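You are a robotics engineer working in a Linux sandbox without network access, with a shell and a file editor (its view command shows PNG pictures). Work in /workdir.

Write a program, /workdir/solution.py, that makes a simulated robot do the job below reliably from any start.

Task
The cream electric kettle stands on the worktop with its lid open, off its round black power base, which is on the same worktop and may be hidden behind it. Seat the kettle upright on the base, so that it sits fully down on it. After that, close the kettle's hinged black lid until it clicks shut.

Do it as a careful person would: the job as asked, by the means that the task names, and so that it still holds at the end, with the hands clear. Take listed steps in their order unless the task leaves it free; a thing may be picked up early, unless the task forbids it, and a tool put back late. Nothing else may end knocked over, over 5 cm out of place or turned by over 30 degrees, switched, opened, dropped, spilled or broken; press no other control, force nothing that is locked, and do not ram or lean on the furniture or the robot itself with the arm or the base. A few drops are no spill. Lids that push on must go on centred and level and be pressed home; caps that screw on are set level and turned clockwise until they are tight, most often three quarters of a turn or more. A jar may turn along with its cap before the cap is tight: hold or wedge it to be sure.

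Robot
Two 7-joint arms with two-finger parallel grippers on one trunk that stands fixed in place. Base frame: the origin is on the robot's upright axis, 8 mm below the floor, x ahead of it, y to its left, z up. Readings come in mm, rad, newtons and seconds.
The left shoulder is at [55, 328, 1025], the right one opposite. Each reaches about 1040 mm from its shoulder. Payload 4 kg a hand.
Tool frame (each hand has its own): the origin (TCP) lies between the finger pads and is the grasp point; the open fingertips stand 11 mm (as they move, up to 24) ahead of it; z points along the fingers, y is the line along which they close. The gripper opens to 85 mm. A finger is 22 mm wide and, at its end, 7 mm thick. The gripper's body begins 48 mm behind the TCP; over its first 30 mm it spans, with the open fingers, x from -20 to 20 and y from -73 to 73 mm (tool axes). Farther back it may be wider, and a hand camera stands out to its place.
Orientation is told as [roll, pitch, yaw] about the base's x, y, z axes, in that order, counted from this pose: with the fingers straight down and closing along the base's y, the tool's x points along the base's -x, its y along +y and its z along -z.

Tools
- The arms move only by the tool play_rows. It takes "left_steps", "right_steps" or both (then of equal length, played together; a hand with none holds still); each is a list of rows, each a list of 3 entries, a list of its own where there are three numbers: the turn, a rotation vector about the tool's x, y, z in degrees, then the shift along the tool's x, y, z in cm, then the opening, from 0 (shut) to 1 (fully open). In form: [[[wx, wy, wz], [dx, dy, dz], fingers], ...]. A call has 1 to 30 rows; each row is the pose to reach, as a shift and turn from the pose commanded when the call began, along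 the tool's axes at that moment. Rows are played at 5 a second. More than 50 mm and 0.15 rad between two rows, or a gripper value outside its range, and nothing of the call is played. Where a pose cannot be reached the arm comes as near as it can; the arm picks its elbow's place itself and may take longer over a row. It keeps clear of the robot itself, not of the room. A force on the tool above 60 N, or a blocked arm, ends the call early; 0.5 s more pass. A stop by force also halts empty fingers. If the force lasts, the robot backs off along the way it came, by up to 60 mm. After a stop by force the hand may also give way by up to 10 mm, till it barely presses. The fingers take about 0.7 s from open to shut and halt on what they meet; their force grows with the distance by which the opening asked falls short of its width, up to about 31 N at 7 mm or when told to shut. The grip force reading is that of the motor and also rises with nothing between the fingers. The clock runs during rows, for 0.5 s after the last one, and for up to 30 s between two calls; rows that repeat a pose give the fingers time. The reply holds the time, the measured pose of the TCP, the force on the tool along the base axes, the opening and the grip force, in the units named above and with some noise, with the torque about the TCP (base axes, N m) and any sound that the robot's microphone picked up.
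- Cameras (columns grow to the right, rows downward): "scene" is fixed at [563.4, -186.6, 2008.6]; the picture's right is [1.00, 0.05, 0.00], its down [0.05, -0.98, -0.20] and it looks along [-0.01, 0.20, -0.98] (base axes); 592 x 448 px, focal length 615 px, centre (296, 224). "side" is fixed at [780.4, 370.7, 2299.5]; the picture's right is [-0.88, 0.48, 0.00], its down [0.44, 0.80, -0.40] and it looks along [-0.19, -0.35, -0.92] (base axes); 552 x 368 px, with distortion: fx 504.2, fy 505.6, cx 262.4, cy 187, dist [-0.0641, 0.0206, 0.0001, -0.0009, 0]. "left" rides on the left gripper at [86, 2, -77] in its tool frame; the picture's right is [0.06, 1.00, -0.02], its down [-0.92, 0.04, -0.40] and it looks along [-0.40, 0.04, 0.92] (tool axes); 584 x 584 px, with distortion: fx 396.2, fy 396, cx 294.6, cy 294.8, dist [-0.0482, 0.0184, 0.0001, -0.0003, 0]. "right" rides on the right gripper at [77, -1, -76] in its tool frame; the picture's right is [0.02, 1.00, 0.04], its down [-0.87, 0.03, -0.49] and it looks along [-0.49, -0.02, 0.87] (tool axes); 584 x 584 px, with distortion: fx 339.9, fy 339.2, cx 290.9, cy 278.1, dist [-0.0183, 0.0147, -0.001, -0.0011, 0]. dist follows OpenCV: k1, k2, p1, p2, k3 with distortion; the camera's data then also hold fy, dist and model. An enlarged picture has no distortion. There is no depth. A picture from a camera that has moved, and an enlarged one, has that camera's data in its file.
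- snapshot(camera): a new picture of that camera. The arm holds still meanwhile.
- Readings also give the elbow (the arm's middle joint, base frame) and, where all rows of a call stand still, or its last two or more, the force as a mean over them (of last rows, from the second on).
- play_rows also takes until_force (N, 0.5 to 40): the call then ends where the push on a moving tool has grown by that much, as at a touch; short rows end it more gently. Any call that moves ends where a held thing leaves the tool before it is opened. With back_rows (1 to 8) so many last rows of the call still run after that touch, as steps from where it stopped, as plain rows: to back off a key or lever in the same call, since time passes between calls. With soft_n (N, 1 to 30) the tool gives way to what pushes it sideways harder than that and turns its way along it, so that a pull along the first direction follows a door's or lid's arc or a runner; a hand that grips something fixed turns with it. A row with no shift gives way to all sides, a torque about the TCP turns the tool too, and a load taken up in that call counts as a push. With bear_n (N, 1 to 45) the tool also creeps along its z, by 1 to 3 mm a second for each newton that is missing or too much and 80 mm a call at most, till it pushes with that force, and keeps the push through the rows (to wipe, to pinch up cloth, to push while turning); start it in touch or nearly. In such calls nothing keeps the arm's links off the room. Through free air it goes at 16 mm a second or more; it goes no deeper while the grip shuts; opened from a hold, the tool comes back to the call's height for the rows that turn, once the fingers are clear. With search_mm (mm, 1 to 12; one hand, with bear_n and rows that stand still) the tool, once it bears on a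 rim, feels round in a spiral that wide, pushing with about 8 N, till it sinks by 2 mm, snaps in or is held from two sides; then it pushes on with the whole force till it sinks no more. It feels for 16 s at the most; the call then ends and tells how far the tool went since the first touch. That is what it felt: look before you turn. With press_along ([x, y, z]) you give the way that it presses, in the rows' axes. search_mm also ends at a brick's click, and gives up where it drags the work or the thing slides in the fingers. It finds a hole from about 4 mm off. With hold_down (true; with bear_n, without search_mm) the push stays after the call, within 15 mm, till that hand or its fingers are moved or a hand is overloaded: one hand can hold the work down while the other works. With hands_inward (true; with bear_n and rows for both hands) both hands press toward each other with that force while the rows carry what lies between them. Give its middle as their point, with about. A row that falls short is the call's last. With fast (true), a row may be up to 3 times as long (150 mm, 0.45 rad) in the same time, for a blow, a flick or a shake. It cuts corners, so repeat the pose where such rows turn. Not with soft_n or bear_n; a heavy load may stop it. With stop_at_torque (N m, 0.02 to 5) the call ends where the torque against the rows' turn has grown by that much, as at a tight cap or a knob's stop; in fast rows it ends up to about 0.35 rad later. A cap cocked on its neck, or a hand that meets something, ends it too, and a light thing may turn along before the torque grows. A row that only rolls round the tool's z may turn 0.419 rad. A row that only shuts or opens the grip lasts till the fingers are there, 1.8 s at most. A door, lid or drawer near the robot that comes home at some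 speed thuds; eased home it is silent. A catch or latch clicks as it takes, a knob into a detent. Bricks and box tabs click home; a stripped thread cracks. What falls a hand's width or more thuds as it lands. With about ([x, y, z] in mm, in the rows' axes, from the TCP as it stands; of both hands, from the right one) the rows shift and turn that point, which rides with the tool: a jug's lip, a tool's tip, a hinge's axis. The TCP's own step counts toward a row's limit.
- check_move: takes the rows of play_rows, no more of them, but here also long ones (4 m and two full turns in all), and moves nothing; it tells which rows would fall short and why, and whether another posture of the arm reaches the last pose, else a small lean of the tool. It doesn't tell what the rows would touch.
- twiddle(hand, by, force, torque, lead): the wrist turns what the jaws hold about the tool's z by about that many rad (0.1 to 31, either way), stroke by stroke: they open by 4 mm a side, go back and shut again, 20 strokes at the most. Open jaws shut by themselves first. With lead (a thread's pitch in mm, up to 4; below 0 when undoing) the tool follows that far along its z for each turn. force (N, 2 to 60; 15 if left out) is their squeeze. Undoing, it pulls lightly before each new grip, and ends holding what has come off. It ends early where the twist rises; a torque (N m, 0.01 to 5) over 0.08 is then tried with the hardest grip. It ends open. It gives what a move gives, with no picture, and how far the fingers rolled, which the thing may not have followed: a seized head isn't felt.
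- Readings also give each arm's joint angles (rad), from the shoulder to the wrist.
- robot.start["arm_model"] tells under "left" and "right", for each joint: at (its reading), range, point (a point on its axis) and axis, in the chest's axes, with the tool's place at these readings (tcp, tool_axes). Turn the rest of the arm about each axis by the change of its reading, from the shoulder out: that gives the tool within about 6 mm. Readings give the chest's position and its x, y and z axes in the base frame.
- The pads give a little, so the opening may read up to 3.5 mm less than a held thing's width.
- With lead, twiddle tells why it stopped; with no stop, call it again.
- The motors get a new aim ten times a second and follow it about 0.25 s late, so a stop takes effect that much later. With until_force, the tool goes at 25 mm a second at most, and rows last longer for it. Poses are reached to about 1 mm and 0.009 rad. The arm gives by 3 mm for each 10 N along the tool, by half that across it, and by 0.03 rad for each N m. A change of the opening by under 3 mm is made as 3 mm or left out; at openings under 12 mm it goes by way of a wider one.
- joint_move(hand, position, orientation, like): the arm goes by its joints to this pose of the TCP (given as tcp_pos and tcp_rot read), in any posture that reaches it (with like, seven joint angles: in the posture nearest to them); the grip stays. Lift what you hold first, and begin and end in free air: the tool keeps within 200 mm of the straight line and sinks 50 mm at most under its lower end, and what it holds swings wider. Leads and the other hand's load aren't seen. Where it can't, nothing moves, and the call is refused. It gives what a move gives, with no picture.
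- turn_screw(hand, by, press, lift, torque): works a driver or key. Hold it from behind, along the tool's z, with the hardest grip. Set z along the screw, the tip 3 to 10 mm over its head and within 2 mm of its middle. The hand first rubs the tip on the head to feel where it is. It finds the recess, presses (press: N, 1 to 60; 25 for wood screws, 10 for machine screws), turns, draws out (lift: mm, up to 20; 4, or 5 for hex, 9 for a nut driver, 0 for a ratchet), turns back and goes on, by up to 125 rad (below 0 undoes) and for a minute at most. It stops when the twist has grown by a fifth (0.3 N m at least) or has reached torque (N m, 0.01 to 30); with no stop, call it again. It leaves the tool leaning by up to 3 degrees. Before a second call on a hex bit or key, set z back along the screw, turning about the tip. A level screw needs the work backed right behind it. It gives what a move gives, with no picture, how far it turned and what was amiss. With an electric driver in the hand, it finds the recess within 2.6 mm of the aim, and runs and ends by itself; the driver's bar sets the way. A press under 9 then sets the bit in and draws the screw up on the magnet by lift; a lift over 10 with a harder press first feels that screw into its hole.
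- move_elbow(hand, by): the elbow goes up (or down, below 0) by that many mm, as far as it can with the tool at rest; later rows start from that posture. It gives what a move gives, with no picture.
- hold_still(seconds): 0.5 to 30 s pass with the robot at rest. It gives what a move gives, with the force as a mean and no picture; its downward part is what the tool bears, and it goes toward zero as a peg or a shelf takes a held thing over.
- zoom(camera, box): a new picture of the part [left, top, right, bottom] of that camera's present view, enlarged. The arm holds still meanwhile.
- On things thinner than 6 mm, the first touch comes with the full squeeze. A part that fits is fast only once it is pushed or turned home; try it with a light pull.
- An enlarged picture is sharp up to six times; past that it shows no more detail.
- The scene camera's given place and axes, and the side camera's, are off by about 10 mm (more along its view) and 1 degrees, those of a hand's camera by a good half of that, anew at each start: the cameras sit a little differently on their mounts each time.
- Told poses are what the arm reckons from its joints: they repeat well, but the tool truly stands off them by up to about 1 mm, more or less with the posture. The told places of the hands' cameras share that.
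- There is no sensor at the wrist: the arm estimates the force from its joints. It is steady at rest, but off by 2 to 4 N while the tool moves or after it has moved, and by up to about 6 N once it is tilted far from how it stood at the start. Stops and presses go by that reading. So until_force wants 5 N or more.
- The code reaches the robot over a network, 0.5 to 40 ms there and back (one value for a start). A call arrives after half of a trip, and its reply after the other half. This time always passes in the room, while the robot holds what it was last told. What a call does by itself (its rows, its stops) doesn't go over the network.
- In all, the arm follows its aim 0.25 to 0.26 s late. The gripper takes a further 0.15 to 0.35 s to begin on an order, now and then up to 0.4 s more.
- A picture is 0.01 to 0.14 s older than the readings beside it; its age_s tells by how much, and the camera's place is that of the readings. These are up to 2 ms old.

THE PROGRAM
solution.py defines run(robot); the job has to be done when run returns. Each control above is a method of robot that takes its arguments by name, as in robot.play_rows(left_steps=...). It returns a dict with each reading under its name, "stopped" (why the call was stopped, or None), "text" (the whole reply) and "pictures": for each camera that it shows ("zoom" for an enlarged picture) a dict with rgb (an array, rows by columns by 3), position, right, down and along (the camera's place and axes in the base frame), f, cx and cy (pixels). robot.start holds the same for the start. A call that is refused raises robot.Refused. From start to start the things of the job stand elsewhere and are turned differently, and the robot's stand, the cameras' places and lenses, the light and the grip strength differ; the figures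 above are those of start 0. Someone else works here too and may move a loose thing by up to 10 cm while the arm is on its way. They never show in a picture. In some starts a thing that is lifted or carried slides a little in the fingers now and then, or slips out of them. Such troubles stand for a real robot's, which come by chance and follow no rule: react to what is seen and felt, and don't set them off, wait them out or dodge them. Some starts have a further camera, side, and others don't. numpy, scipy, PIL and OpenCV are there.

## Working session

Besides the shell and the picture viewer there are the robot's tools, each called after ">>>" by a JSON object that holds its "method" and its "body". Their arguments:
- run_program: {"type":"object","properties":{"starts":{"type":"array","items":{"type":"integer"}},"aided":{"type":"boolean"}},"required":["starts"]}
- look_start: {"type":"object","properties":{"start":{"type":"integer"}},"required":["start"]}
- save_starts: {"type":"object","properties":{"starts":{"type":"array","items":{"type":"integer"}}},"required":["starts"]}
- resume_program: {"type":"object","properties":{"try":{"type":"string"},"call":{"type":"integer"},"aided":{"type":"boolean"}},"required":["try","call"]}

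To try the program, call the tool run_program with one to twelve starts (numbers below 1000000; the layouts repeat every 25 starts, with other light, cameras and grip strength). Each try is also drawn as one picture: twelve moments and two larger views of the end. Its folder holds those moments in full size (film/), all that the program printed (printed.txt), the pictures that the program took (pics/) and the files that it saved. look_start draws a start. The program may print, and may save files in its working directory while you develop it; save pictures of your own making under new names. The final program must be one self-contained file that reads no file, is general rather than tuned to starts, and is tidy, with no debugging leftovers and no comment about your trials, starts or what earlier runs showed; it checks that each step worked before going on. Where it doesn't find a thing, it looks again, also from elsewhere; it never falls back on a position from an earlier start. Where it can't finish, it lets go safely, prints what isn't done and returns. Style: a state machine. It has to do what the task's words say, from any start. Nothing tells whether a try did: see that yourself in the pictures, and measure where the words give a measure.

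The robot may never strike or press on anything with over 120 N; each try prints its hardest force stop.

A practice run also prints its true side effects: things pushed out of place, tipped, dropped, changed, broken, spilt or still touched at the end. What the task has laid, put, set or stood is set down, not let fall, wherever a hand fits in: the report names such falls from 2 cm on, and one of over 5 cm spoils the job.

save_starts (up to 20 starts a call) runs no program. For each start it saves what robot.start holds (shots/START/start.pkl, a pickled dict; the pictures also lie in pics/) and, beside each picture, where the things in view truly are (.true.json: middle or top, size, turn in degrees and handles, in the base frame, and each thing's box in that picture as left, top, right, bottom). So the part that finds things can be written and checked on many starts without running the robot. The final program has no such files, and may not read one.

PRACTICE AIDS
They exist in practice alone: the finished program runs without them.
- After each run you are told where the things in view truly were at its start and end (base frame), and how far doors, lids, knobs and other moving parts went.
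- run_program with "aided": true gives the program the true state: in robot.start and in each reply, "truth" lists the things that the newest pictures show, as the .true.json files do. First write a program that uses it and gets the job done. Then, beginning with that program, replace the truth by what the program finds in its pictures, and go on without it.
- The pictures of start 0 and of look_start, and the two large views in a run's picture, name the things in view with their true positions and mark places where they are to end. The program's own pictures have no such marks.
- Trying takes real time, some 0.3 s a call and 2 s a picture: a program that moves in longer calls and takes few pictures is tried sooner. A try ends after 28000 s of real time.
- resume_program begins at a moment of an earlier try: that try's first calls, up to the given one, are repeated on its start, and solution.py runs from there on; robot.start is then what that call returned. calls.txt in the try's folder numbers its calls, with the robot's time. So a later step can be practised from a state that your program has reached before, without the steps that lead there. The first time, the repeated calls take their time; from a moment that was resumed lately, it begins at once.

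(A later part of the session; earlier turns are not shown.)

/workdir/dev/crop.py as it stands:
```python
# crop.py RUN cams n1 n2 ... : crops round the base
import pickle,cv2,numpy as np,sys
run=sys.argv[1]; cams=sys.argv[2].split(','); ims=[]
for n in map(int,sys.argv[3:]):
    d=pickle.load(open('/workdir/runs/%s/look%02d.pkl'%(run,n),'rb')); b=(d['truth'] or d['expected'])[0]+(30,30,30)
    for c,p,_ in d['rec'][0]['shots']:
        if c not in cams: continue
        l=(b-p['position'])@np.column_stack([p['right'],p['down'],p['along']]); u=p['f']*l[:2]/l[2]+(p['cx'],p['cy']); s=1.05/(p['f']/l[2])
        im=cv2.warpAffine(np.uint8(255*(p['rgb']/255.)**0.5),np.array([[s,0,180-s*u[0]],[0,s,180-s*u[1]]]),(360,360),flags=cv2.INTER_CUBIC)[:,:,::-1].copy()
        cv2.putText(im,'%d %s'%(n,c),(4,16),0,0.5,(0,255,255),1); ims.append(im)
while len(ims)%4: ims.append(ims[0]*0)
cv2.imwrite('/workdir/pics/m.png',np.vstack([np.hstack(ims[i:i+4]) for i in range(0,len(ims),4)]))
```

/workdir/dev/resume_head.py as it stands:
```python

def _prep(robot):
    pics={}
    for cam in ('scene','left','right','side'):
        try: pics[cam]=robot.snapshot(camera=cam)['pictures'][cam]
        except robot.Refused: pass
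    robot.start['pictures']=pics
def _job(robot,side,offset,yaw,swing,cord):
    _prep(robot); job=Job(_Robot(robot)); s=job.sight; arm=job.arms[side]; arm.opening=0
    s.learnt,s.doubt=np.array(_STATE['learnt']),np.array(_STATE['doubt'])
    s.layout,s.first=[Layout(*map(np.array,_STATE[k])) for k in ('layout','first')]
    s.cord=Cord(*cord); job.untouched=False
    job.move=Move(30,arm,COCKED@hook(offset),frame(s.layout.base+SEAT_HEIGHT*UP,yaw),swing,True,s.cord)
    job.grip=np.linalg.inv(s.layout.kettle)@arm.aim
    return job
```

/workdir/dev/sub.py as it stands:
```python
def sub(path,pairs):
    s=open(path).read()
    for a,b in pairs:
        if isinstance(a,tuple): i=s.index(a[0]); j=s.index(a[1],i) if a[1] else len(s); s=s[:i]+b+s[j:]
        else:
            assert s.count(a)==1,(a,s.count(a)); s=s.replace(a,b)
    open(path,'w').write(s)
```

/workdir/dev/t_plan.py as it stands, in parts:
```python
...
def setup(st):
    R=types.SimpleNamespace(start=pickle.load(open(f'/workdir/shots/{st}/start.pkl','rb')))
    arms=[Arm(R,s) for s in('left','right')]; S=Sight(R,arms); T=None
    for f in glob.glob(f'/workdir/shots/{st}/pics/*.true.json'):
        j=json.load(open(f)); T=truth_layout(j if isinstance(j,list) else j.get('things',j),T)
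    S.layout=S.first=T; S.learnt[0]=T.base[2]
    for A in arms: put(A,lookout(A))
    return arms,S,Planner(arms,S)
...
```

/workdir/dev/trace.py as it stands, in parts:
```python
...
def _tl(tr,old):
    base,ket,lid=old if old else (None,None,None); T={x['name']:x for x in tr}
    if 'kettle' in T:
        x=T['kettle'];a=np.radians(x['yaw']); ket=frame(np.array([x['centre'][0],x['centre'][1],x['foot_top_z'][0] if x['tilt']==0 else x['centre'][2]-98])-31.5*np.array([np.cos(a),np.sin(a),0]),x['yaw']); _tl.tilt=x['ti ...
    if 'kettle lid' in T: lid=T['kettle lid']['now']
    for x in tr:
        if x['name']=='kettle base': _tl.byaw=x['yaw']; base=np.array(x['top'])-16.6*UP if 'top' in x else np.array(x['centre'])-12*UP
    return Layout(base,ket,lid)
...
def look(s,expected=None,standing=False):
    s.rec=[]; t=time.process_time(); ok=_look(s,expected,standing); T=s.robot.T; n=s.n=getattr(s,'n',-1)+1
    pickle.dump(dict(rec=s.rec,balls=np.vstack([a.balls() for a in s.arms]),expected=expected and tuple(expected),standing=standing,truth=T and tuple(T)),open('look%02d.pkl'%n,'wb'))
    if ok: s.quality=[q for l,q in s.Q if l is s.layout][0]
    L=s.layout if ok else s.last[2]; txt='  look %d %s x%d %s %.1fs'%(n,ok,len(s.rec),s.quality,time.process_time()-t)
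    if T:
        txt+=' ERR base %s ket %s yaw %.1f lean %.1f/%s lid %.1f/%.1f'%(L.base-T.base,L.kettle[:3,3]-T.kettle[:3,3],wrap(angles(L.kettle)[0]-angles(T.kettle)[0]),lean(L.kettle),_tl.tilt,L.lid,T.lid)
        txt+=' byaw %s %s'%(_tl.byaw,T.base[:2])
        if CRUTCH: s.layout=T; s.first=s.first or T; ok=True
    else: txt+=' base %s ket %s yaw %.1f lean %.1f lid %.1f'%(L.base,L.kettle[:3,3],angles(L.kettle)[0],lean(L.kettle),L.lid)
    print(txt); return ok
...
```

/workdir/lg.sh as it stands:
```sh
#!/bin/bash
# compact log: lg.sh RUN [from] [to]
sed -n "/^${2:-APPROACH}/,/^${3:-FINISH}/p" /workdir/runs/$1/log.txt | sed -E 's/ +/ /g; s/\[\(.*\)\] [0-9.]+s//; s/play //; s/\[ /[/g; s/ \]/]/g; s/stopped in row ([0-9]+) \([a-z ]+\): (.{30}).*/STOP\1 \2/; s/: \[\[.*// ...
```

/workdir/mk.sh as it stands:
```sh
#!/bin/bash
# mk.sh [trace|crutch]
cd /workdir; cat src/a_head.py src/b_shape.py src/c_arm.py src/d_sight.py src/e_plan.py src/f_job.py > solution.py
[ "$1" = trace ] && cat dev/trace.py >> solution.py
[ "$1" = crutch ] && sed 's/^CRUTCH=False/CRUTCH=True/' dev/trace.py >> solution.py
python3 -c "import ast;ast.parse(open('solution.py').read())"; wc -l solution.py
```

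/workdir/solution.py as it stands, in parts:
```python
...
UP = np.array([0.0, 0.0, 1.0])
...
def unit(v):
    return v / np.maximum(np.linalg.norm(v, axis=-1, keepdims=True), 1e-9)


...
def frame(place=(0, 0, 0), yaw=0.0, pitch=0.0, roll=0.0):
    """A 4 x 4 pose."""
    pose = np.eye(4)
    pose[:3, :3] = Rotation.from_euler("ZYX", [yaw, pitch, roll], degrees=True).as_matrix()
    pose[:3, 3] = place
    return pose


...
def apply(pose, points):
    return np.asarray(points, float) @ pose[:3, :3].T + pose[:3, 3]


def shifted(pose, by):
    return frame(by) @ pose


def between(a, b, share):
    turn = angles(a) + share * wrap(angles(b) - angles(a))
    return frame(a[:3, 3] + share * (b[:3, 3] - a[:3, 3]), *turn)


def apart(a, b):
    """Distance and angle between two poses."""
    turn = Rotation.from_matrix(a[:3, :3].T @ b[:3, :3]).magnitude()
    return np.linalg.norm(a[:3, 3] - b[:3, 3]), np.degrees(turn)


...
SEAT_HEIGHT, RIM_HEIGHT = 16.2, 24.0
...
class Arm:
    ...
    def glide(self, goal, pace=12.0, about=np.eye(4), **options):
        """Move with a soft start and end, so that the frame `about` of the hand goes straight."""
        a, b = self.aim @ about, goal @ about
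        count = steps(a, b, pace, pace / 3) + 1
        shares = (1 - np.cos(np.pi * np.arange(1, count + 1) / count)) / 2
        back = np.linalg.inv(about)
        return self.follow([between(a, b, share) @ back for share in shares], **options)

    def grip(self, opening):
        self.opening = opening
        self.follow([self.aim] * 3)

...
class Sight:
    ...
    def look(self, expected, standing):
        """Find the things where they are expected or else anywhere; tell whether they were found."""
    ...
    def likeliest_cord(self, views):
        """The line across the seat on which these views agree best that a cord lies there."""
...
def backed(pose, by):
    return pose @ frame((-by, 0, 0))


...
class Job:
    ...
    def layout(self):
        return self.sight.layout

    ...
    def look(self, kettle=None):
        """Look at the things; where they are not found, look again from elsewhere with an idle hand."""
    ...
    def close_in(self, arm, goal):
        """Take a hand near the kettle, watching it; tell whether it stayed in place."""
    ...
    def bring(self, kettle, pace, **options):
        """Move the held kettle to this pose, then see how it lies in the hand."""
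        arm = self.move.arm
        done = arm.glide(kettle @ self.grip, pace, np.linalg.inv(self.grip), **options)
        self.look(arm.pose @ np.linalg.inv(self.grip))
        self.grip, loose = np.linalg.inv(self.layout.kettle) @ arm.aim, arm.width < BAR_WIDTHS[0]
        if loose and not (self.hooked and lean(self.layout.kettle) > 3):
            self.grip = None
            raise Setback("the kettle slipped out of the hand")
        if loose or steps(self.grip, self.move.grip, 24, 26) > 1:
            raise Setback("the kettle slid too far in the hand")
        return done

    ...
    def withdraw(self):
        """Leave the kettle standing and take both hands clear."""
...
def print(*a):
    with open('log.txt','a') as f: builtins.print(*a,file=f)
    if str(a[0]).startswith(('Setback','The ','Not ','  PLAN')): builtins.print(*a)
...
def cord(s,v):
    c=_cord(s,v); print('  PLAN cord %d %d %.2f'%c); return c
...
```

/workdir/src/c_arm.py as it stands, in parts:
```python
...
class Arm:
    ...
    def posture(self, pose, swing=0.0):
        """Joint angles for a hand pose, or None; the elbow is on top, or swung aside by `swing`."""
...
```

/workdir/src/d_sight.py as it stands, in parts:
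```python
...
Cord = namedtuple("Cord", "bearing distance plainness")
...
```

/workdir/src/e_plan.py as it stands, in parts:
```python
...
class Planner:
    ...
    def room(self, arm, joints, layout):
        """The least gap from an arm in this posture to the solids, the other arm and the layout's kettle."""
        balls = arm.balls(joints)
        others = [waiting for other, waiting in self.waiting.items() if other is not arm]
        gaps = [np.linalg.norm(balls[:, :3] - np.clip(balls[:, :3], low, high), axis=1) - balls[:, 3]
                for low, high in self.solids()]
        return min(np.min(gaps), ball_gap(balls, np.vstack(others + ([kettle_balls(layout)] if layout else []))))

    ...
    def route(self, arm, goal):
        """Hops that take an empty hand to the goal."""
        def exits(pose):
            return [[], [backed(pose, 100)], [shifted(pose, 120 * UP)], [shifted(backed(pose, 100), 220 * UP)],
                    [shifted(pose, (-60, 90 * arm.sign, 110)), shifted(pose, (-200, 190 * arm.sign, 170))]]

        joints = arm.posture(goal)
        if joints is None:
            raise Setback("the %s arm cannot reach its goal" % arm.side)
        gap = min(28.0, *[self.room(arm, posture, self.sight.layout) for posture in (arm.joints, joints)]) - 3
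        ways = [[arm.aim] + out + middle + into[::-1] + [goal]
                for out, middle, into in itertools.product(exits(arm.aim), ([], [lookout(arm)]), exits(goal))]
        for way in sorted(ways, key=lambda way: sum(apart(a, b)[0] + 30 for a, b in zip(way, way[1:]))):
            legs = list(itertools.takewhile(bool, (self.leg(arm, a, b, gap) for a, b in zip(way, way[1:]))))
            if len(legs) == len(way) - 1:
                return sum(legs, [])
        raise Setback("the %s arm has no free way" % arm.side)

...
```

```bash
cd /workdir && export OMP_NUM_THREADS=1; cat > dev/exp3.py <<'E'

def run(robot):
    job=_job(robot,1,70,123,-30,(120,24,.5)); L,R=job.arms; job.move=job.grip=None; R.opening=50
    base=job.layout.base; c=job.sight.cord; print('gap'); arm=L
    root=apply(frame(base,c.bearing+np.degrees(np.arccos(c.distance/78))),(78,0,0)); turn=frame(root,-24)@frame(-root)
    spot=apply(frame(base,132),(97,0,13)); way=unit(apply(turn,spot)-spot); print(way)
    start,end=[frame(spot+d*way,-58,38)@frame((-24,0,0)) for d in (-10,42)]
    arm.grip(0)
    job.close_in(arm,shifted(backed(start,40),30*UP)); arm.glide(start,6,until_force=10); job.look()
    for s in (0.35,0.5,0.7,0.85,1):
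        arm.glide(between(start,end,s),4,until_force=12); job.look()
    arm.glide(start); arm.glide(shifted(backed(start,40),30*UP))
    job.withdraw(); job.look(); job.sight.likeliest_cord(job.sight.last_views)
E
./mk.sh trace; cat dev/state15b.py dev/resume_head.py dev/exp3.py >> solution.py
```

```text
1336 solution.py
```

>>> {"method": "resume_program", "body": {"try": "021_start15", "call": 93, "aided": true}}

```text
start 15: the program crashed; ended at 182 s after 5 calls; force stops 0; side effects: none; picture: runs/030_start15/film.png
truly, at the start (base frame, mm): kettle middle [684.0, 9.0, 1003.0], turned 13.0 degrees; kettle base top [896.0, -47.0, 922.0], turned 179.0 degrees; kettle lid middle [705.0, 14.0, 1162.0], turned to 82.0 degrees (shut 0.0, open 82.0); towel warmer door middle [685.0, -426.0, 1104.0], turned to 0.0 degrees (shut 0.0, open 110.0); sponge middle [652.0, 196.0, 922.0]
truly, at the end (base frame, mm): kettle middle [654.0, 28.0, 1003.0], turned 90.0 degrees; kettle base top [896.0, -47.0, 922.0], turned 179.0 degrees; kettle lid middle [653.0, 50.0, 1162.0], turned to 82.0 degrees (shut 0.0, open 82.0); sponge middle [652.0, 196.0, 922.0]; kettle switch middle [750.0, 53.0, 927.0], turned to 0.0 degrees (shut 0.0, open 14.0); towel warmer door middle [685.0, -426.0, 1104.0], turned to 0.0 degrees (shut 0.0, open 110.0); kettle base middle [896.0, -47.0, 917.0], turned 89.0 degrees; kettle base cord middle [953.0, 11.0, 964.0]; dish cloth middle [841.0, -436.0, 1246.0], its own corners [[717.0, -291.0, 1247.0], [697.0, -551.0, 1247.0], [958.0, -575.0, 1246.0], [979.0, -315.0, 1248.0]], 100% lying open
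truly, parts that move: kettle lid turns from 0 (shut) to 82 (open) degrees: 82 at the start, 81.8 to 82 on the way, 82 at the end; towel warmer door turns from 0 (shut) to 110 (open) degrees: 0 at the start, 0 to 0 on the way, 0 at the end; kettle switch turns from 0 (shut) to 14 (open) degrees: -0 at the start, -0 to -0 on the way, 0 at the end; soap dispenser pump slides from 0 (shut) to 12 (open) mm: -0 at the start, -0 to -0 on the way, -0 at the end
Traceback (most recent call last):
  File "solution.py", line 1362, in run
    job.close_in(arm,shifted(backed(start,40),30*UP)); arm.glide(start,6,until_force=10); job.look()
    ~~~~~~~~~~~~^^^^^^^^^^^^^^^^^^^^^^^^^^^^^^^^^^^^^
  File "solution.py", line 990, in close_in
    for pose, joints in self.planner.route(arm, goal):
                        ~~~~~~~~~~~~~~~~~~^^^^^^^^^^^
  File "solution.py", line 836, in route
    raise Setback("the %s arm has no free way" % arm.side)
<run_path>.Setback: the left arm has no free way
```

```bash
cd /workdir && R=$(ls runs | tail -1); echo $R; W=220 ./lg.sh $R gap; python3 dev/crop.py $R side,scene,left,right 2 5 7 8
```

```text
030_start15
gap
[0.9 -0.3 0.]
 left 181.5 [550.1, 80.1, 1085.3] F [4.2, 1.6, -0.2] w 0.0 19.0 [1. 0.6 0. 2.2 -1.1 -1.4 -1.3] Traceback (most recent call last):
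  File "/workdir/dev/crop.py", line 5, in <module>
    d=pickle.load(open('/workdir/runs/%s/look%02d.pkl'%(run,n),'rb')); b=(d['truth'] or d['expected'])[0]+(30,30,30)
                  ~~~~^^^^^^^^^^^^^^^^^^^^^^^^^^^^^^^^^^^^^^^^^^^^^^
FileNotFoundError: [Errno 2] No such file or directory: '/workdir/runs/030_start15/look02.pkl'
```

```bash
cd /workdir && export OMP_NUM_THREADS=1; python3 - <<'E'
__name__='x'
exec(open('/workdir/dev/t_plan.py').read())
arms,S,P=setup(15); A=arms[0]; A.reply['left_grip_width']=0; base=S.layout.base; c=Cord(120,24,1)
S.layout=S.layout._replace(kettle=frame(S.layout.kettle[:3,3],90))
root=apply(frame(base,c.bearing+np.degrees(np.arccos(c.distance/78))),(78,0,0)); turn=frame(root,-24)@frame(-root)
spot=apply(frame(base,132),(97,0,13)); way=unit(apply(turn,spot)-spot)
start,end=[frame(spot+d*way,-58,38)@frame((-24,0,0)) for d in (-10,42)]
for up in (0,30,60,100,140,180):
    p=shifted(start,up*UP)
    try: r=len(P.route(A,p))
    except Setback: r=None
    print(up,P.room(A,A.posture(p),S.layout),A.posture(p),r)
E
```

```text
0 19.08615376315671 [ 0.1  1.   0.   1.1  2.1 -0.8 -1.6] None
30 21.232011313957102 [ 0.1  0.9  0.   1.   2.1 -0.8 -1.6] 6
60 18.383287583665563 [ 0.1  0.9  0.   1.   2.2 -0.8 -1.7] 4
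100 22.832721297209275 [ 0.1  0.9 -0.   0.9  2.2 -0.9 -1.8] None
140 22.034199661428886 [ 0.1  0.8  0.   0.8  2.3 -1.  -1.9] 6
180 20.435789838421144 [ 0.1  0.8  0.   0.7  2.4 -1.  -2. ] None
```

```bash
cd /workdir && sed -i 's/shifted(backed(start,40),30\*UP)/shifted(start,60*UP)/g; s/    arm.grip(0)/    arm.grip(0); job.travel(arm,lookout(arm))/' dev/exp3.py; python3 - <<'E'
exec(open('dev/sub.py').read())
sub('src/e_plan.py',[("""        gap = min(28.0, *[self.room(arm, posture, self.sight.layout) for posture in (arm.joints, joints)]) - 3
""","""        room = min(self.room(arm, posture, self.sight.layout) for posture in (arm.joints, joints))
"""),("""        for way in sorted(ways, key=lambda way: sum(apart(a, b)[0] + 30 for a, b in zip(way, way[1:]))):
""","""        ways.sort(key=lambda way: sum(apart(a, b)[0] + 30 for a, b in zip(way, way[1:])))
        for gap, way in itertools.product(np.unique(np.minimum(room - 3, (8, 25)))[::-1], ways):
""")])
E
./mk.sh trace; cat dev/state15b.py dev/resume_head.py dev/exp3.py >> solution.py
```

```text
1337 solution.py
```

>>> {"method": "resume_program", "body": {"try": "021_start15", "call": 93, "aided": true}}

```text
start 15: the program ran to its end; ended at 236 s after 63 calls; force stops 0; side effects: none; picture: runs/031_start15/film.png
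truly, at the start (base frame, mm): kettle middle [684.0, 9.0, 1003.0], turned 13.0 degrees; kettle base top [896.0, -47.0, 922.0], turned 179.0 degrees; kettle lid middle [705.0, 14.0, 1162.0], turned to 82.0 degrees (shut 0.0, open 82.0); towel warmer door middle [685.0, -426.0, 1104.0], turned to 0.0 degrees (shut 0.0, open 110.0); sponge middle [652.0, 196.0, 922.0]
truly, at the end (base frame, mm): kettle middle [654.0, 28.0, 1003.0], turned 90.0 degrees; kettle base top [917.0, -71.0, 922.0], turned 166.0 degrees; kettle lid middle [653.0, 50.0, 1162.0], turned to 82.0 degrees (shut 0.0, open 82.0); towel warmer door middle [685.0, -426.0, 1104.0], turned to 0.0 degrees (shut 0.0, open 110.0); sponge middle [652.0, 196.0, 922.0]; dish cloth middle [841.0, -436.0, 1246.0], its own corners [[717.0, -291.0, 1247.0], [697.0, -551.0, 1247.0], [958.0, -575.0, 1246.0], [979.0, -315.0, 1248.0]], 100% lying open
truly, parts that move: kettle lid turns from 0 (shut) to 82 (open) degrees: 82 at the start, 82 to 82 on the way, 82 at the end; towel warmer door turns from 0 (shut) to 110 (open) degrees: 0 at the start, 0 to 0 on the way, 0 at the end; kettle switch turns from 0 (shut) to 14 (open) degrees: 0 at the start, 0 to 0 on the way, 0 at the end; soap dispenser pump slides from 0 (shut) to 12 (open) mm: -0 at the start, -0 to -0 on the way, -0 at the end
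  PLAN cord 104 24 0.56
```

```bash
cd /workdir && R=$(ls runs | tail -1); echo $R; W=220 ./lg.sh $R gap; python3 dev/crop.py $R side,scene,left,right 2 5 7 8
```

```text
031_start15
gap
[0.9 -0.3 0.]
 left 181.5 [550.1, 80.1, 1085.3] F [4.2, 1.7, 0.0] w 0.0 20.0 [1. 0.6 0. 2.2 -1.1 -1.4 -1.3] 
 look 0 True x1  ERR base [2.1 0.9 -0.6] ket [1.3 1. -0.1] yaw 0.2 lean 0.2/0 lid 82.5/82.0 byaw 89.0 [896. -47.]
 look 1 True x1  ERR base [1.9 0.7 -0.5] ket [1.1 0.9 0.] yaw 0.1 lean 0.2/0 lid 82.5/82.0 byaw 89.0 [896. -47.]
 left 215.4 [812.5, 45.9, 933.1] F [1.4, 1.1, -1.0] w 0.0 19.5 [0.1 1. -0. 1.1 2.1 -0.8 -1.6] 
 look 2 True x1  ERR base [2. 0.5 -0.5] ket [1. 0.7 0.1] yaw -0.0 lean 0.2/0 lid 82.3/82.0 byaw 89.0 [896. -47.]
 left 217.8 [829.3, 40.4, 933.2] F [-1.0, 2.1, -1.2] w 0.0 19.9 [0.1 1. 0. 1. 2.1 -0.8 -1.6] 
 look 3 True x1  ERR base [2.3 -0.4 -0.5] ket [1. 0.7 0.4] yaw 0.1 lean 0.3/0 lid 82.4/82.0 byaw 87.0 [902. -49.]
 left 219.5 [836.6, 37.2, 934.0] F [-0.4, 1.5, 0.1] w 0.0 19.2 [0.1 1. 0. 0.9 2.1 -0.8 -1.7] 
 look 4 True x1  ERR base [1.4 -1. -0.7] ket [0.9 0.3 0.3] yaw 0.0 lean 0.3/0 lid 82.7/82.0 byaw 85.0 [907. -54.]
 left 221.4 [846.9, 34.2, 933.3] F [-0.2, 2.9, -0.7] w 0.0 19.7 [0.2 1.1 0.1 0.9 2.1 -0.8 -1.7] 
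 look 5 True x1  ERR base [1.4 -1.2 -0.7] ket [0.8 0.1 0.3] yaw 0.0 lean 0.3/0 lid 82.5/82.0 byaw 81.0 [911. -62.]
 left 223.2 [853.6, 31.3, 933.7] F [-1.3, 1.1, -1.5] w 0.0 19.7 [0.2 1.1 0.1 0.8 2.1 -0.9 -1.7] 
 look 6 True x1  ERR base [1.6 -1.4 -0.7] ket [0.8 0.1 0.3] yaw 0.1 lean 0.3/0 lid 82.8/82.0 byaw 79.0 [914. -66.]
 left 224.9 [860.9, 29.5, 933.5] F [-2.0, 2.4, 1.8] w 0.0 19.9 [0.2 1.1 0.1 0.8 2.1 -0.9 -1.8] 
 look 7 True x1  ERR base [0.9 -1.4 -0.8] ket [0.7 0.1 0.4] yaw 0.0 lean 0.3/0 lid 82.6/82.0 byaw 76.0 [917. -71.]
 left 227.2 [812.2, 46.0, 933.0] F [0.1, 1.7, -1.9] w 0.0 19.9 [0.1 1. 0. 1.1 2. -0.8 -1.6] 
 left 228.9 [812.7, 46.3, 993.1] F [1.4, 1.5, -1.5] w 0.0 20.1 [0.1 0.9 0.1 1. 2.1 -0.9 -1.7] 
 look 8 True x1  ERR base [1.1 -1.3 -1.1] ket [0.8 0.2 0.3] yaw 0.1 lean 0.3/0 lid 82.7/82.0 byaw 166.0 [917. -71.]
 PLAN cord 104 24 0.56
```

View /workdir/pics/m.png

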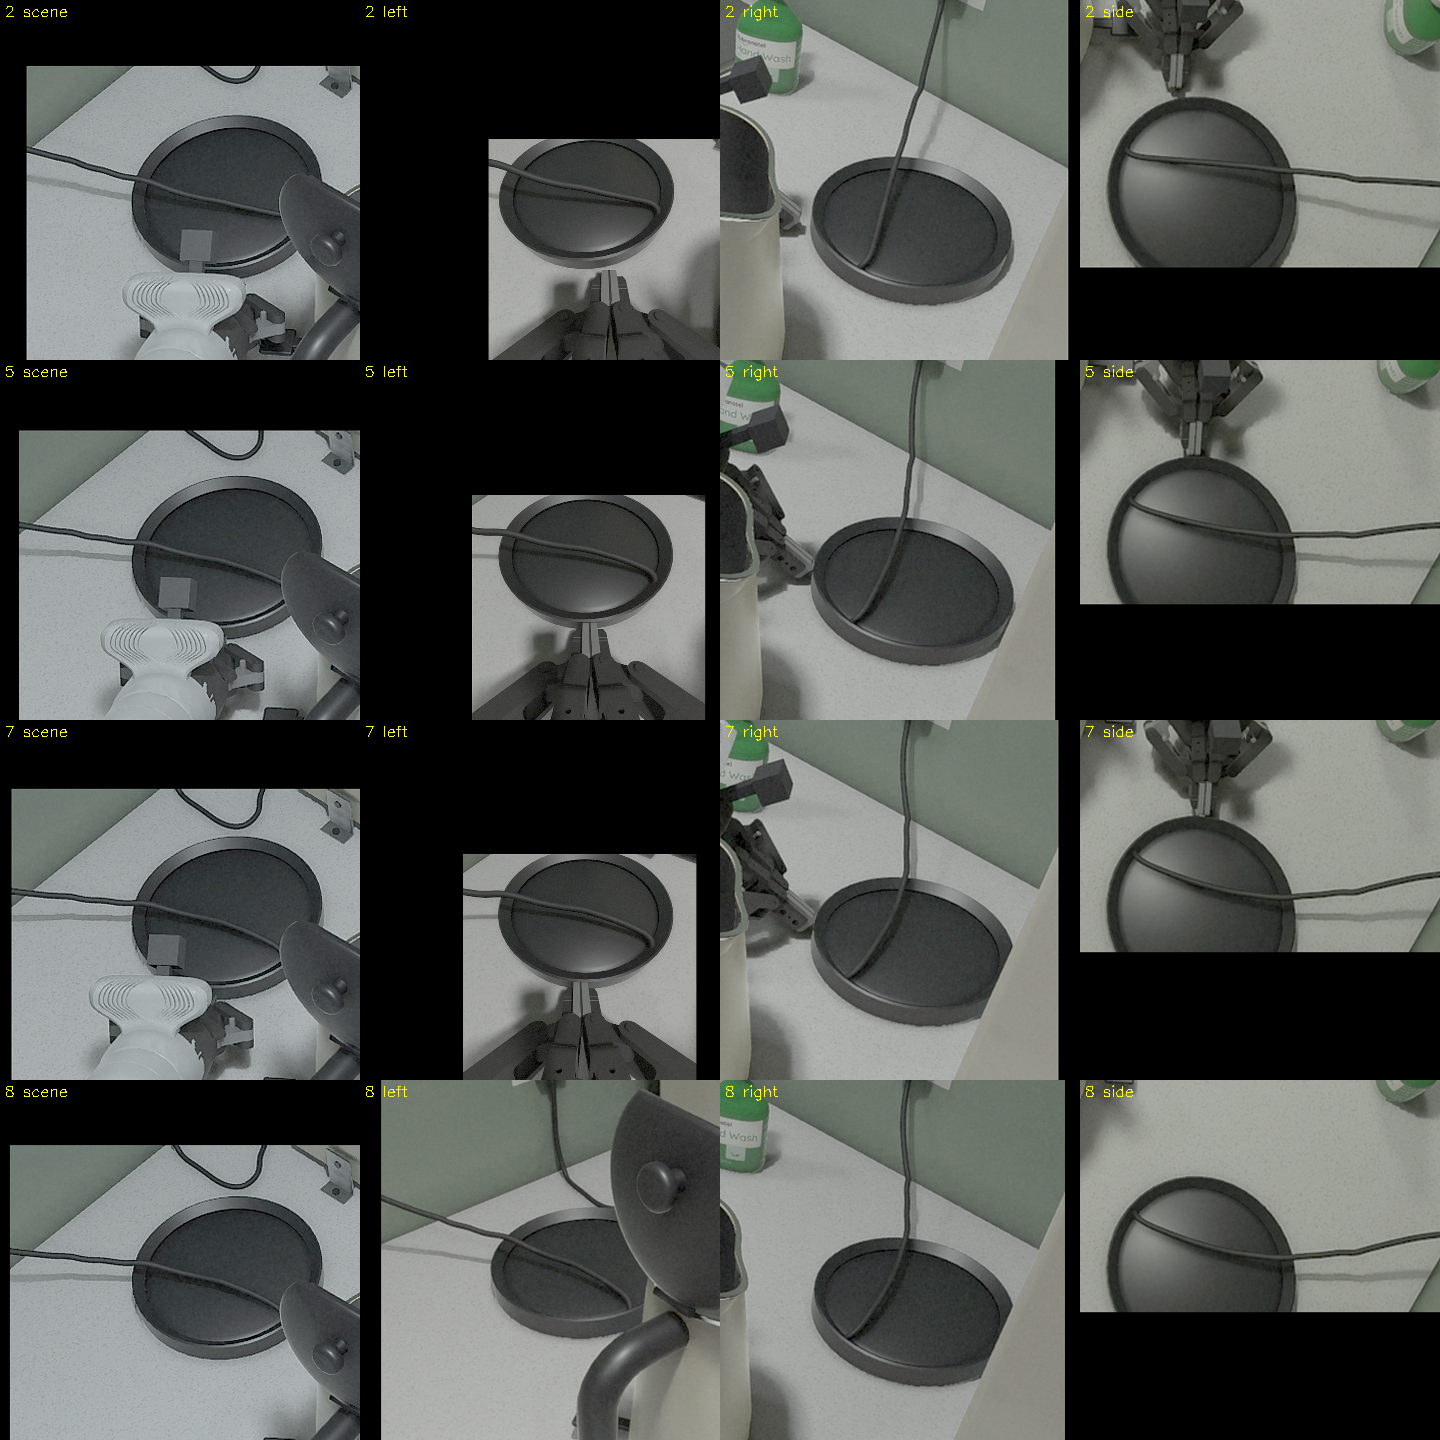

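```bash
cd /workdir && tail -3 runs/031_start15/calls.txt; cat > dev/exp6.py <<'E'

def run(robot):
    job=_job(robot,1,70,123,-30,(120,24,.5)); L,R=job.arms; job.move=job.grip=None; R.opening=50; print('gap')
    job.sight.layout=job.layout._replace(base=np.array([918,-72,job.layout.base[2]]))
    state=job.survey
    try:
        while state.__name__!='tip_lid': state=state()
    except Setback as e: print('Setback',e)
E
python3 - <<'E'
exec(open('dev/sub.py').read())
sub('dev/trace.py',[("        txt+=' byaw %s %s'%(_tl.byaw,T.base[:2])","        txt+=' byaw %s %s off %s'%(_tl.byaw,T.base[:2],L.kettle[:3,3]-L.base)")])
E
./mk.sh trace; cat dev/state15b.py dev/resume_head.py dev/exp6.py >> solution.py
```

```text
154 235.6 s zoom
155 235.7 s zoom
156 235.7 s zoom
1337 solution.py
```

>>> {"method": "resume_program", "body": {"try": "031_start15", "call": 156, "aided": true}}

```text
start 15: the program ran to its end; ended at 405 s after 149 calls; force stops 0; side effects: kettle is still touched; picture: runs/032_start15/film.png
truly, at the start (base frame, mm): kettle middle [684.0, 9.0, 1003.0], turned 13.0 degrees; kettle base top [896.0, -47.0, 922.0], turned 179.0 degrees; kettle lid middle [705.0, 14.0, 1162.0], turned to 82.0 degrees (shut 0.0, open 82.0); towel warmer door middle [685.0, -426.0, 1104.0], turned to 0.0 degrees (shut 0.0, open 110.0); sponge middle [652.0, 196.0, 922.0]
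truly, at the end (base frame, mm): kettle middle [883.0, -19.0, 1029.0], turned 121.0 degrees; kettle base top [893.0, -36.0, 922.0], turned 159.0 degrees; kettle lid middle [862.0, 8.0, 1185.0], turned to 81.9 degrees (shut 0.0, open 82.0); kettle base cord middle [949.0, 46.0, 958.0]; kettle switch middle [958.0, 47.0, 953.0], turned to -0.0 degrees (shut 0.0, open 14.0); kettle base middle [893.0, -36.0, 917.0], turned 69.0 degrees; soap dispenser pump middle [986.0, 229.0, 1053.0], slid to -0.0 (shut 0.0, open 12.0); kettle base plug middle [1108.0, 80.0, 1055.0], turned -94.0 degrees; soap dispenser middle [990.0, 220.0, 969.0], turned -67.0 degrees; sponge middle [652.0, 196.0, 922.0]; towel warmer plug middle [1092.0, -170.0, 1055.0], turned -94.0 degrees; towel warmer cord middle [1035.0, -191.0, 934.0]
truly, parts that move: kettle lid turns from 0 (shut) to 82 (open) degrees: 82 at the start, 81.8 to 82 on the way, 81.9 at the end; towel warmer door turns from 0 (shut) to 110 (open) degrees: 0 at the start, 0 to 0 on the way, 0 at the end; kettle switch turns from 0 (shut) to 14 (open) degrees: 0 at the start, 0 to 0 on the way, -0 at the end; soap dispenser pump slides from 0 (shut) to 12 (open) mm: -0 at the start, -0 to -0 on the way, -0 at the end
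  PLAN cord 108 24 0.65
  PLAN 35.9 right offset 70 from [654.7  -3.  905.7] 90 to [917.9 -71.8 920.5] 123 swing -30 1.7s
Setback the cord does not give way
```

```bash
cd /workdir && R=$(ls runs | tail -1); echo $R; W=220 ./lg.sh $R CLEAR_CORD
```

```text
032_start15
CLEAR_CORD
 right 386.5 [882.3, -47.5, 1105.1] F [0.5, 3.0, -7.7] w 28.3 32.7 [0.7 0.9 0.7 1.4 0.1 -0.6 1.2] 
 look 16 True x1  ERR base [0.7 -0. -0.5] ket [2.6 -5.5 1.7] yaw -0.0 lean 3.3/4 lid 82.6/81.8 byaw 76.0 [917. -71.] off [20. -59.9 26.2]
 right 389.0 [876.5, -32.7, 1104.8] F [2.6, 0.5, -7.6] w 28.3 32.9 [0.7 0.9 0.7 1.4 0.1 -0.6 1.2] 
 look 17 True x1  ERR base [0.7 -0. -0.5] ket [2.1 -4.8 1.9] yaw 0.0 lean 3.2/4 lid 82.3/81.8 byaw 76.0 [917. -71.] off [14.6 -45.2 25.4]
 right 392.3 [871.9, -18.5, 1104.6] F [3.3, -0.8, -8.3] w 28.3 32.4 [0.8 0.9 0.7 1.4 0. -0.6 1.2] 
 look 18 True x1  ERR base [1.1 0.6 -0.5] ket [3. -5.8 1.3] yaw -0.1 lean 3.6/4 lid 83.1/81.8 byaw 77.0 [913. -71.] off [15.1 -32.9 25.8]
 right 394.8 [866.3, -4.8, 1104.5] F [3.3, 1.3, -9.1] w 27.6 32.6 [0.8 0.9 0.7 1.4 0. -0.6 1.2] 
 look 19 True x1  ERR base [0.5 0.9 -0.4] ket [3.3 -7.9 1.9] yaw -0.2 lean 4.8/5 lid 82.9/81.8 byaw 77.0 [913. -71.] off [10.4 -22.9 27.3]
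 right 397.3 [859.9, 5.2, 1105.9] F [2.4, 1.0, -7.3] w 27.2 32.8 [0.8 0.9 0.7 1.4 -0. -0.6 1.2] 
 look 20 True x1  ERR base [0.6 0.7 -0.5] ket [3.9 -8.5 1.6] yaw -0.1 lean 5.0/6 lid 82.9/81.9 byaw 76.0 [908. -64.] off [10.9 -20.3 29.]
 right 399.9 [855.7, 14.9, 1104.1] F [2.1, 0.2, -8.2] w 26.4 32.5 [0.9 0.9 0.7 1.4 -0.1 -0.6 1.2] 
 look 21 True x1  ERR base [1.6 0.5 -0.5] ket [4.3 -8.1 1.6] yaw -0.3 lean 4.7/5 lid 82.9/81.9 byaw 74.0 [902. -55.] off [11.8 -19. 27.1]
 right 402.4 [849.0, 24.7, 1105.7] F [3.4, -0.2, -7.8] w 26.4 33.0 [0.9 0.9 0.7 1.4 -0.1 -0.6 1.2] 
 look 22 True x1  ERR base [1.1 1.1 -0.5] ket [6. -5.7 1.3] yaw -0.6 lean 4.4/5 lid 82.9/81.9 byaw 71.0 [897. -46.] off [11.6 -17.6 27.8]
 right 404.9 [844.9, 34.6, 1105.9] F [3.5, 0.3, -8.1] w 26.0 32.2 [0.9 0.9 0.7 1.4 -0.1 -0.5 1.2] 
 look 23 True x1  ERR base [1.4 0.4 -0.5] ket [7.3 -5.3 1.] yaw -0.3 lean 4.3/5 lid 83.1/81.9 byaw 69.0 [893. -36.] off [12.1 -15.6 27.5]
Setback the cord does not give way
```

```bash
cd /workdir && export OMP_NUM_THREADS=1; cat > dev/exp4.py <<'E'

def run(robot):
    job=self=_job(robot,1,70,123,-30,(120,24,.5)); L,R=job.arms
    print('gap')
    (first, kettle, _), bearing = self.layout, self.move.cord.bearing
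    yaw, place = 97, kettle[:2, 3]
    self.bring(frame(kettle[:3,3],yaw),10)
    height=first[2]+RIM_HEIGHT+2; free=R.load
    try:
      for n in range(14):
        dipped = frame((*place, height), bearing, 3.5) @ frame(yaw=yaw - bearing)
        self.bring(dipped, 4, until_force=16)
        base, kettle, _ = self.layout
        off = base[:2] - kettle[:2, 3]; d=np.hypot(*off); N=free-R.load
        print('  off %.1f'%d,'yaw',yaw,'N %.1f'%N,'slid',np.round(apart(self.grip,self.move.grip),1))
        if d < 5 or np.linalg.norm(base - first) > 35 or yaw>136: break
        if d>42: place = kettle[:2, 3] + min(d-36,15) * unit(off)
        else:
            height=kettle[2,3]-np.clip(0.4*(10-N),-2,5)
            if N>5: place = kettle[:2, 3] + 6 * unit(off); yaw+=7
    except Setback as e: print('Setback',e)
E
./mk.sh trace; cat dev/state15.py dev/resume_head.py dev/exp4.py >> solution.py; sed -i 's/self.move.grip, 24, 26/self.move.grip, 24, 36/' solution.py
```

```text
1337 solution.py
```

>>> {"method": "resume_program", "body": {"try": "021_start15", "call": 158, "aided": true}}

```text
start 15: the program ran to its end; ended at 289 s after 74 calls; force stops 0; side effects: kettle is still touched; picture: runs/033_start15/film.png
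truly, at the start (base frame, mm): kettle middle [684.0, 9.0, 1003.0], turned 13.0 degrees; kettle base top [896.0, -47.0, 922.0], turned 179.0 degrees; kettle lid middle [705.0, 14.0, 1162.0], turned to 82.0 degrees (shut 0.0, open 82.0); towel warmer door middle [685.0, -426.0, 1104.0], turned to 0.0 degrees (shut 0.0, open 110.0); sponge middle [652.0, 196.0, 922.0]
truly, at the end (base frame, mm): kettle middle [900.0, -24.0, 1024.0], turned 134.0 degrees; kettle base top [897.0, -43.0, 922.0], turned 176.0 degrees; kettle lid middle [867.0, -4.0, 1179.0], turned to 81.9 degrees (shut 0.0, open 82.0); kettle base cord middle [945.0, 28.0, 966.0]; kettle switch middle [961.0, 59.0, 952.0], turned to 0.0 degrees (shut 0.0, open 14.0); kettle base middle [897.0, -43.0, 917.0], turned 86.0 degrees; soap dispenser pump middle [986.0, 229.0, 1053.0], slid to -0.0 (shut 0.0, open 12.0); kettle base plug middle [1108.0, 80.0, 1056.0], turned -94.0 degrees; soap dispenser middle [990.0, 220.0, 969.0], turned -67.0 degrees; towel warmer plug middle [1092.0, -170.0, 1055.0], turned -94.0 degrees; sponge middle [652.0, 196.0, 922.0]; towel warmer cord middle [1035.0, -191.0, 934.0]
truly, parts that move: kettle lid turns from 0 (shut) to 82 (open) degrees: 82 at the start, 81.8 to 82 on the way, 81.9 at the end; towel warmer door turns from 0 (shut) to 110 (open) degrees: 0 at the start, 0 to 0 on the way, 0 at the end; kettle switch turns from 0 (shut) to 14 (open) degrees: 0 at the start, 0 to 0 on the way, 0 at the end; soap dispenser pump slides from 0 (shut) to 12 (open) mm: -0 at the start, -0 to -0 on the way, -0 at the end
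```

```bash
cd /workdir && R=$(ls runs | tail -1); echo $R; W=220 ./lg.sh $R gap | sed -E 's/ERR base.*lean/lean/; s/lid [0-9./]+//'
```

```text
033_start15
gap
 right 260.4 [912.3, -12.6, 1120.2] F [0.7, 3.5, -6.7] w 26.8 32.4 [1. 1.6 2.1 0.9 -1. 0.5 0.8] 
 look 0 True x1  lean 1.3/2  byaw 89.0 [896. -47.] off [27.7 -54.6 37.8]
 right 262.7 [906.4, -1.3, 1105.7] F [1.7, 3.6, -7.5] w 26.8 32.7 [1. 1.6 2.1 0.9 -1. 0.4 0.8] 
 look 1 True x1  lean 3.4/4  byaw 89.0 [896. -47.] off [25.7 -49.9 26.3]
 off 56.1 yaw 97 N -0.8 slid [4. 5.7]
 right 265.6 [899.0, 10.9, 1103.0] F [0.8, 0.2, -6.2] w 26.8 32.9 [1. 1.7 2.1 0.9 -1. 0.5 0.8] 
 look 2 True x1  lean 3.5/4  byaw 89.0 [896. -46.] off [24.7 -44.2 23.8]
 off 50.7 yaw 97 N 0.5 slid [4.5 5.7]
 right 267.7 [891.8, 24.2, 1104.7] F [3.3, 2.3, -6.8] w 26.4 32.9 [1. 1.7 2.1 0.9 -0.9 0.5 0.7] 
 look 3 True x1  lean 5.3/6  byaw 87.0 [897. -44.] off [18.4 -37.3 28.5]
 off 41.6 yaw 97 N -0.1 slid [3.8 7.5]
 right 269.4 [892.5, 23.5, 1103.4] F [1.2, 1.5, -5.9] w 26.0 32.6 [1. 1.6 2.1 0.9 -1. 0.5 0.8] 
 look 4 True x1  lean 4.7/5  byaw 87.0 [897. -44.] off [18.1 -36.5 26.]
 off 40.7 yaw 97 N 0.8 slid [4. 9.]
 right 271.1 [892.5, 23.2, 1101.3] F [2.7, 2.1, -6.2] w 26.0 32.5 [1. 1.6 2. 0.9 -1. 0.4 0.9] 
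 look 5 True x1  lean 4.1/5  byaw 87.0 [897. -44.] off [19.1 -34.6 22.8]
 off 39.5 yaw 97 N 0.5 slid [4.5 9.6]
 right 272.8 [891.8, 23.7, 1099.3] F [1.8, 1.4, -3.3] w 26.0 33.0 [1. 1.6 2. 0.9 -1. 0.4 0.9] 
 look 6 True x1  lean 4.0/5  byaw 87.0 [897. -44.] off [15.9 -35.7 21.5]
 off 39.1 yaw 97 N 3.4 slid [4.9 10.3]
 right 274.3 [892.0, 23.9, 1099.3] F [1.0, 0.5, 0.6] w 26.0 32.8 [1. 1.6 2. 0.9 -1. 0.4 0.9] 
 look 7 True x1  lean 3.9/5  byaw 87.0 [897. -44.] off [16.8 -34.9 21.7]
 off 38.8 yaw 97 N 7.3 slid [5.9 10.6]
 right 276.9 [880.1, 25.9, 1099.4] F [4.6, 1.6, 3.6] w 25.6 32.9 [1.1 1.4 1.5 1.1 -1.1 0. 1.4] 
 look 8 True x1  lean 5.6/6  byaw 87.0 [897. -44.] off [22.6 -30.4 23.4]
 off 37.9 yaw 104 N 10.3 slid [6.3 12.6]
 right 279.3 [873.8, 24.4, 1100.0] F [6.2, 0.5, 1.7] w 25.6 32.6 [1. 1.1 1. 1.2 -0.7 -0.3 1.5] 
 look 9 True x1  lean 4.8/5  byaw 87.0 [897. -44.] off [30.4 -21.9 21.]
 off 37.5 yaw 111 N 8.4 slid [5.5 13.7]
 right 281.4 [869.5, 25.2, 1100.2] F [4.9, -0.4, 0.7] w 25.6 32.4 [0.9 1. 0.8 1.3 -0.5 -0.3 1.5] 
 look 10 True x1  lean 4.1/5  byaw 87.0 [897. -44.] off [34. -15. 20.1]
 off 37.2 yaw 118 N 7.4 slid [6. 14.9]
 right 283.5 [864.2, 24.9, 1100.1] F [6.2, -1.1, 0.8] w 25.6 32.8 [0.8 0.9 0.6 1.3 -0.3 -0.3 1.5] 
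 look 11 True x1  lean 4.3/5  byaw 86.0 [897. -43.] off [31.5 -14.2 20.6]
 off 34.6 yaw 125 N 7.5 slid [6.5 16.5]
 right 286.3 [853.1, 20.5, 1100.9] F [5.0, -0.2, -0.8] w 25.2 32.9 [0.6 0.8 0.3 1.4 0.1 -0.4 1.4] 
 look 12 True x1  lean 5.6/6  byaw 86.0 [897. -43.] off [35.3 -6.9 22.4]
 off 36.0 yaw 132 N 5.9 slid [5.4 20.3]
 right 289.2 [848.6, 16.9, 1101.3] F [5.5, 0.3, -1.3] w 25.2 32.6 [0.3 0.8 -0.1 1.3 0.6 -0.2 1.3] 
 look 13 True x1  lean 6.0/6  byaw 86.0 [897. -43.] off [34.4 -6.6 23.2]
 off 35.1 yaw 139 N 5.4 slid [4. 25.9]
```

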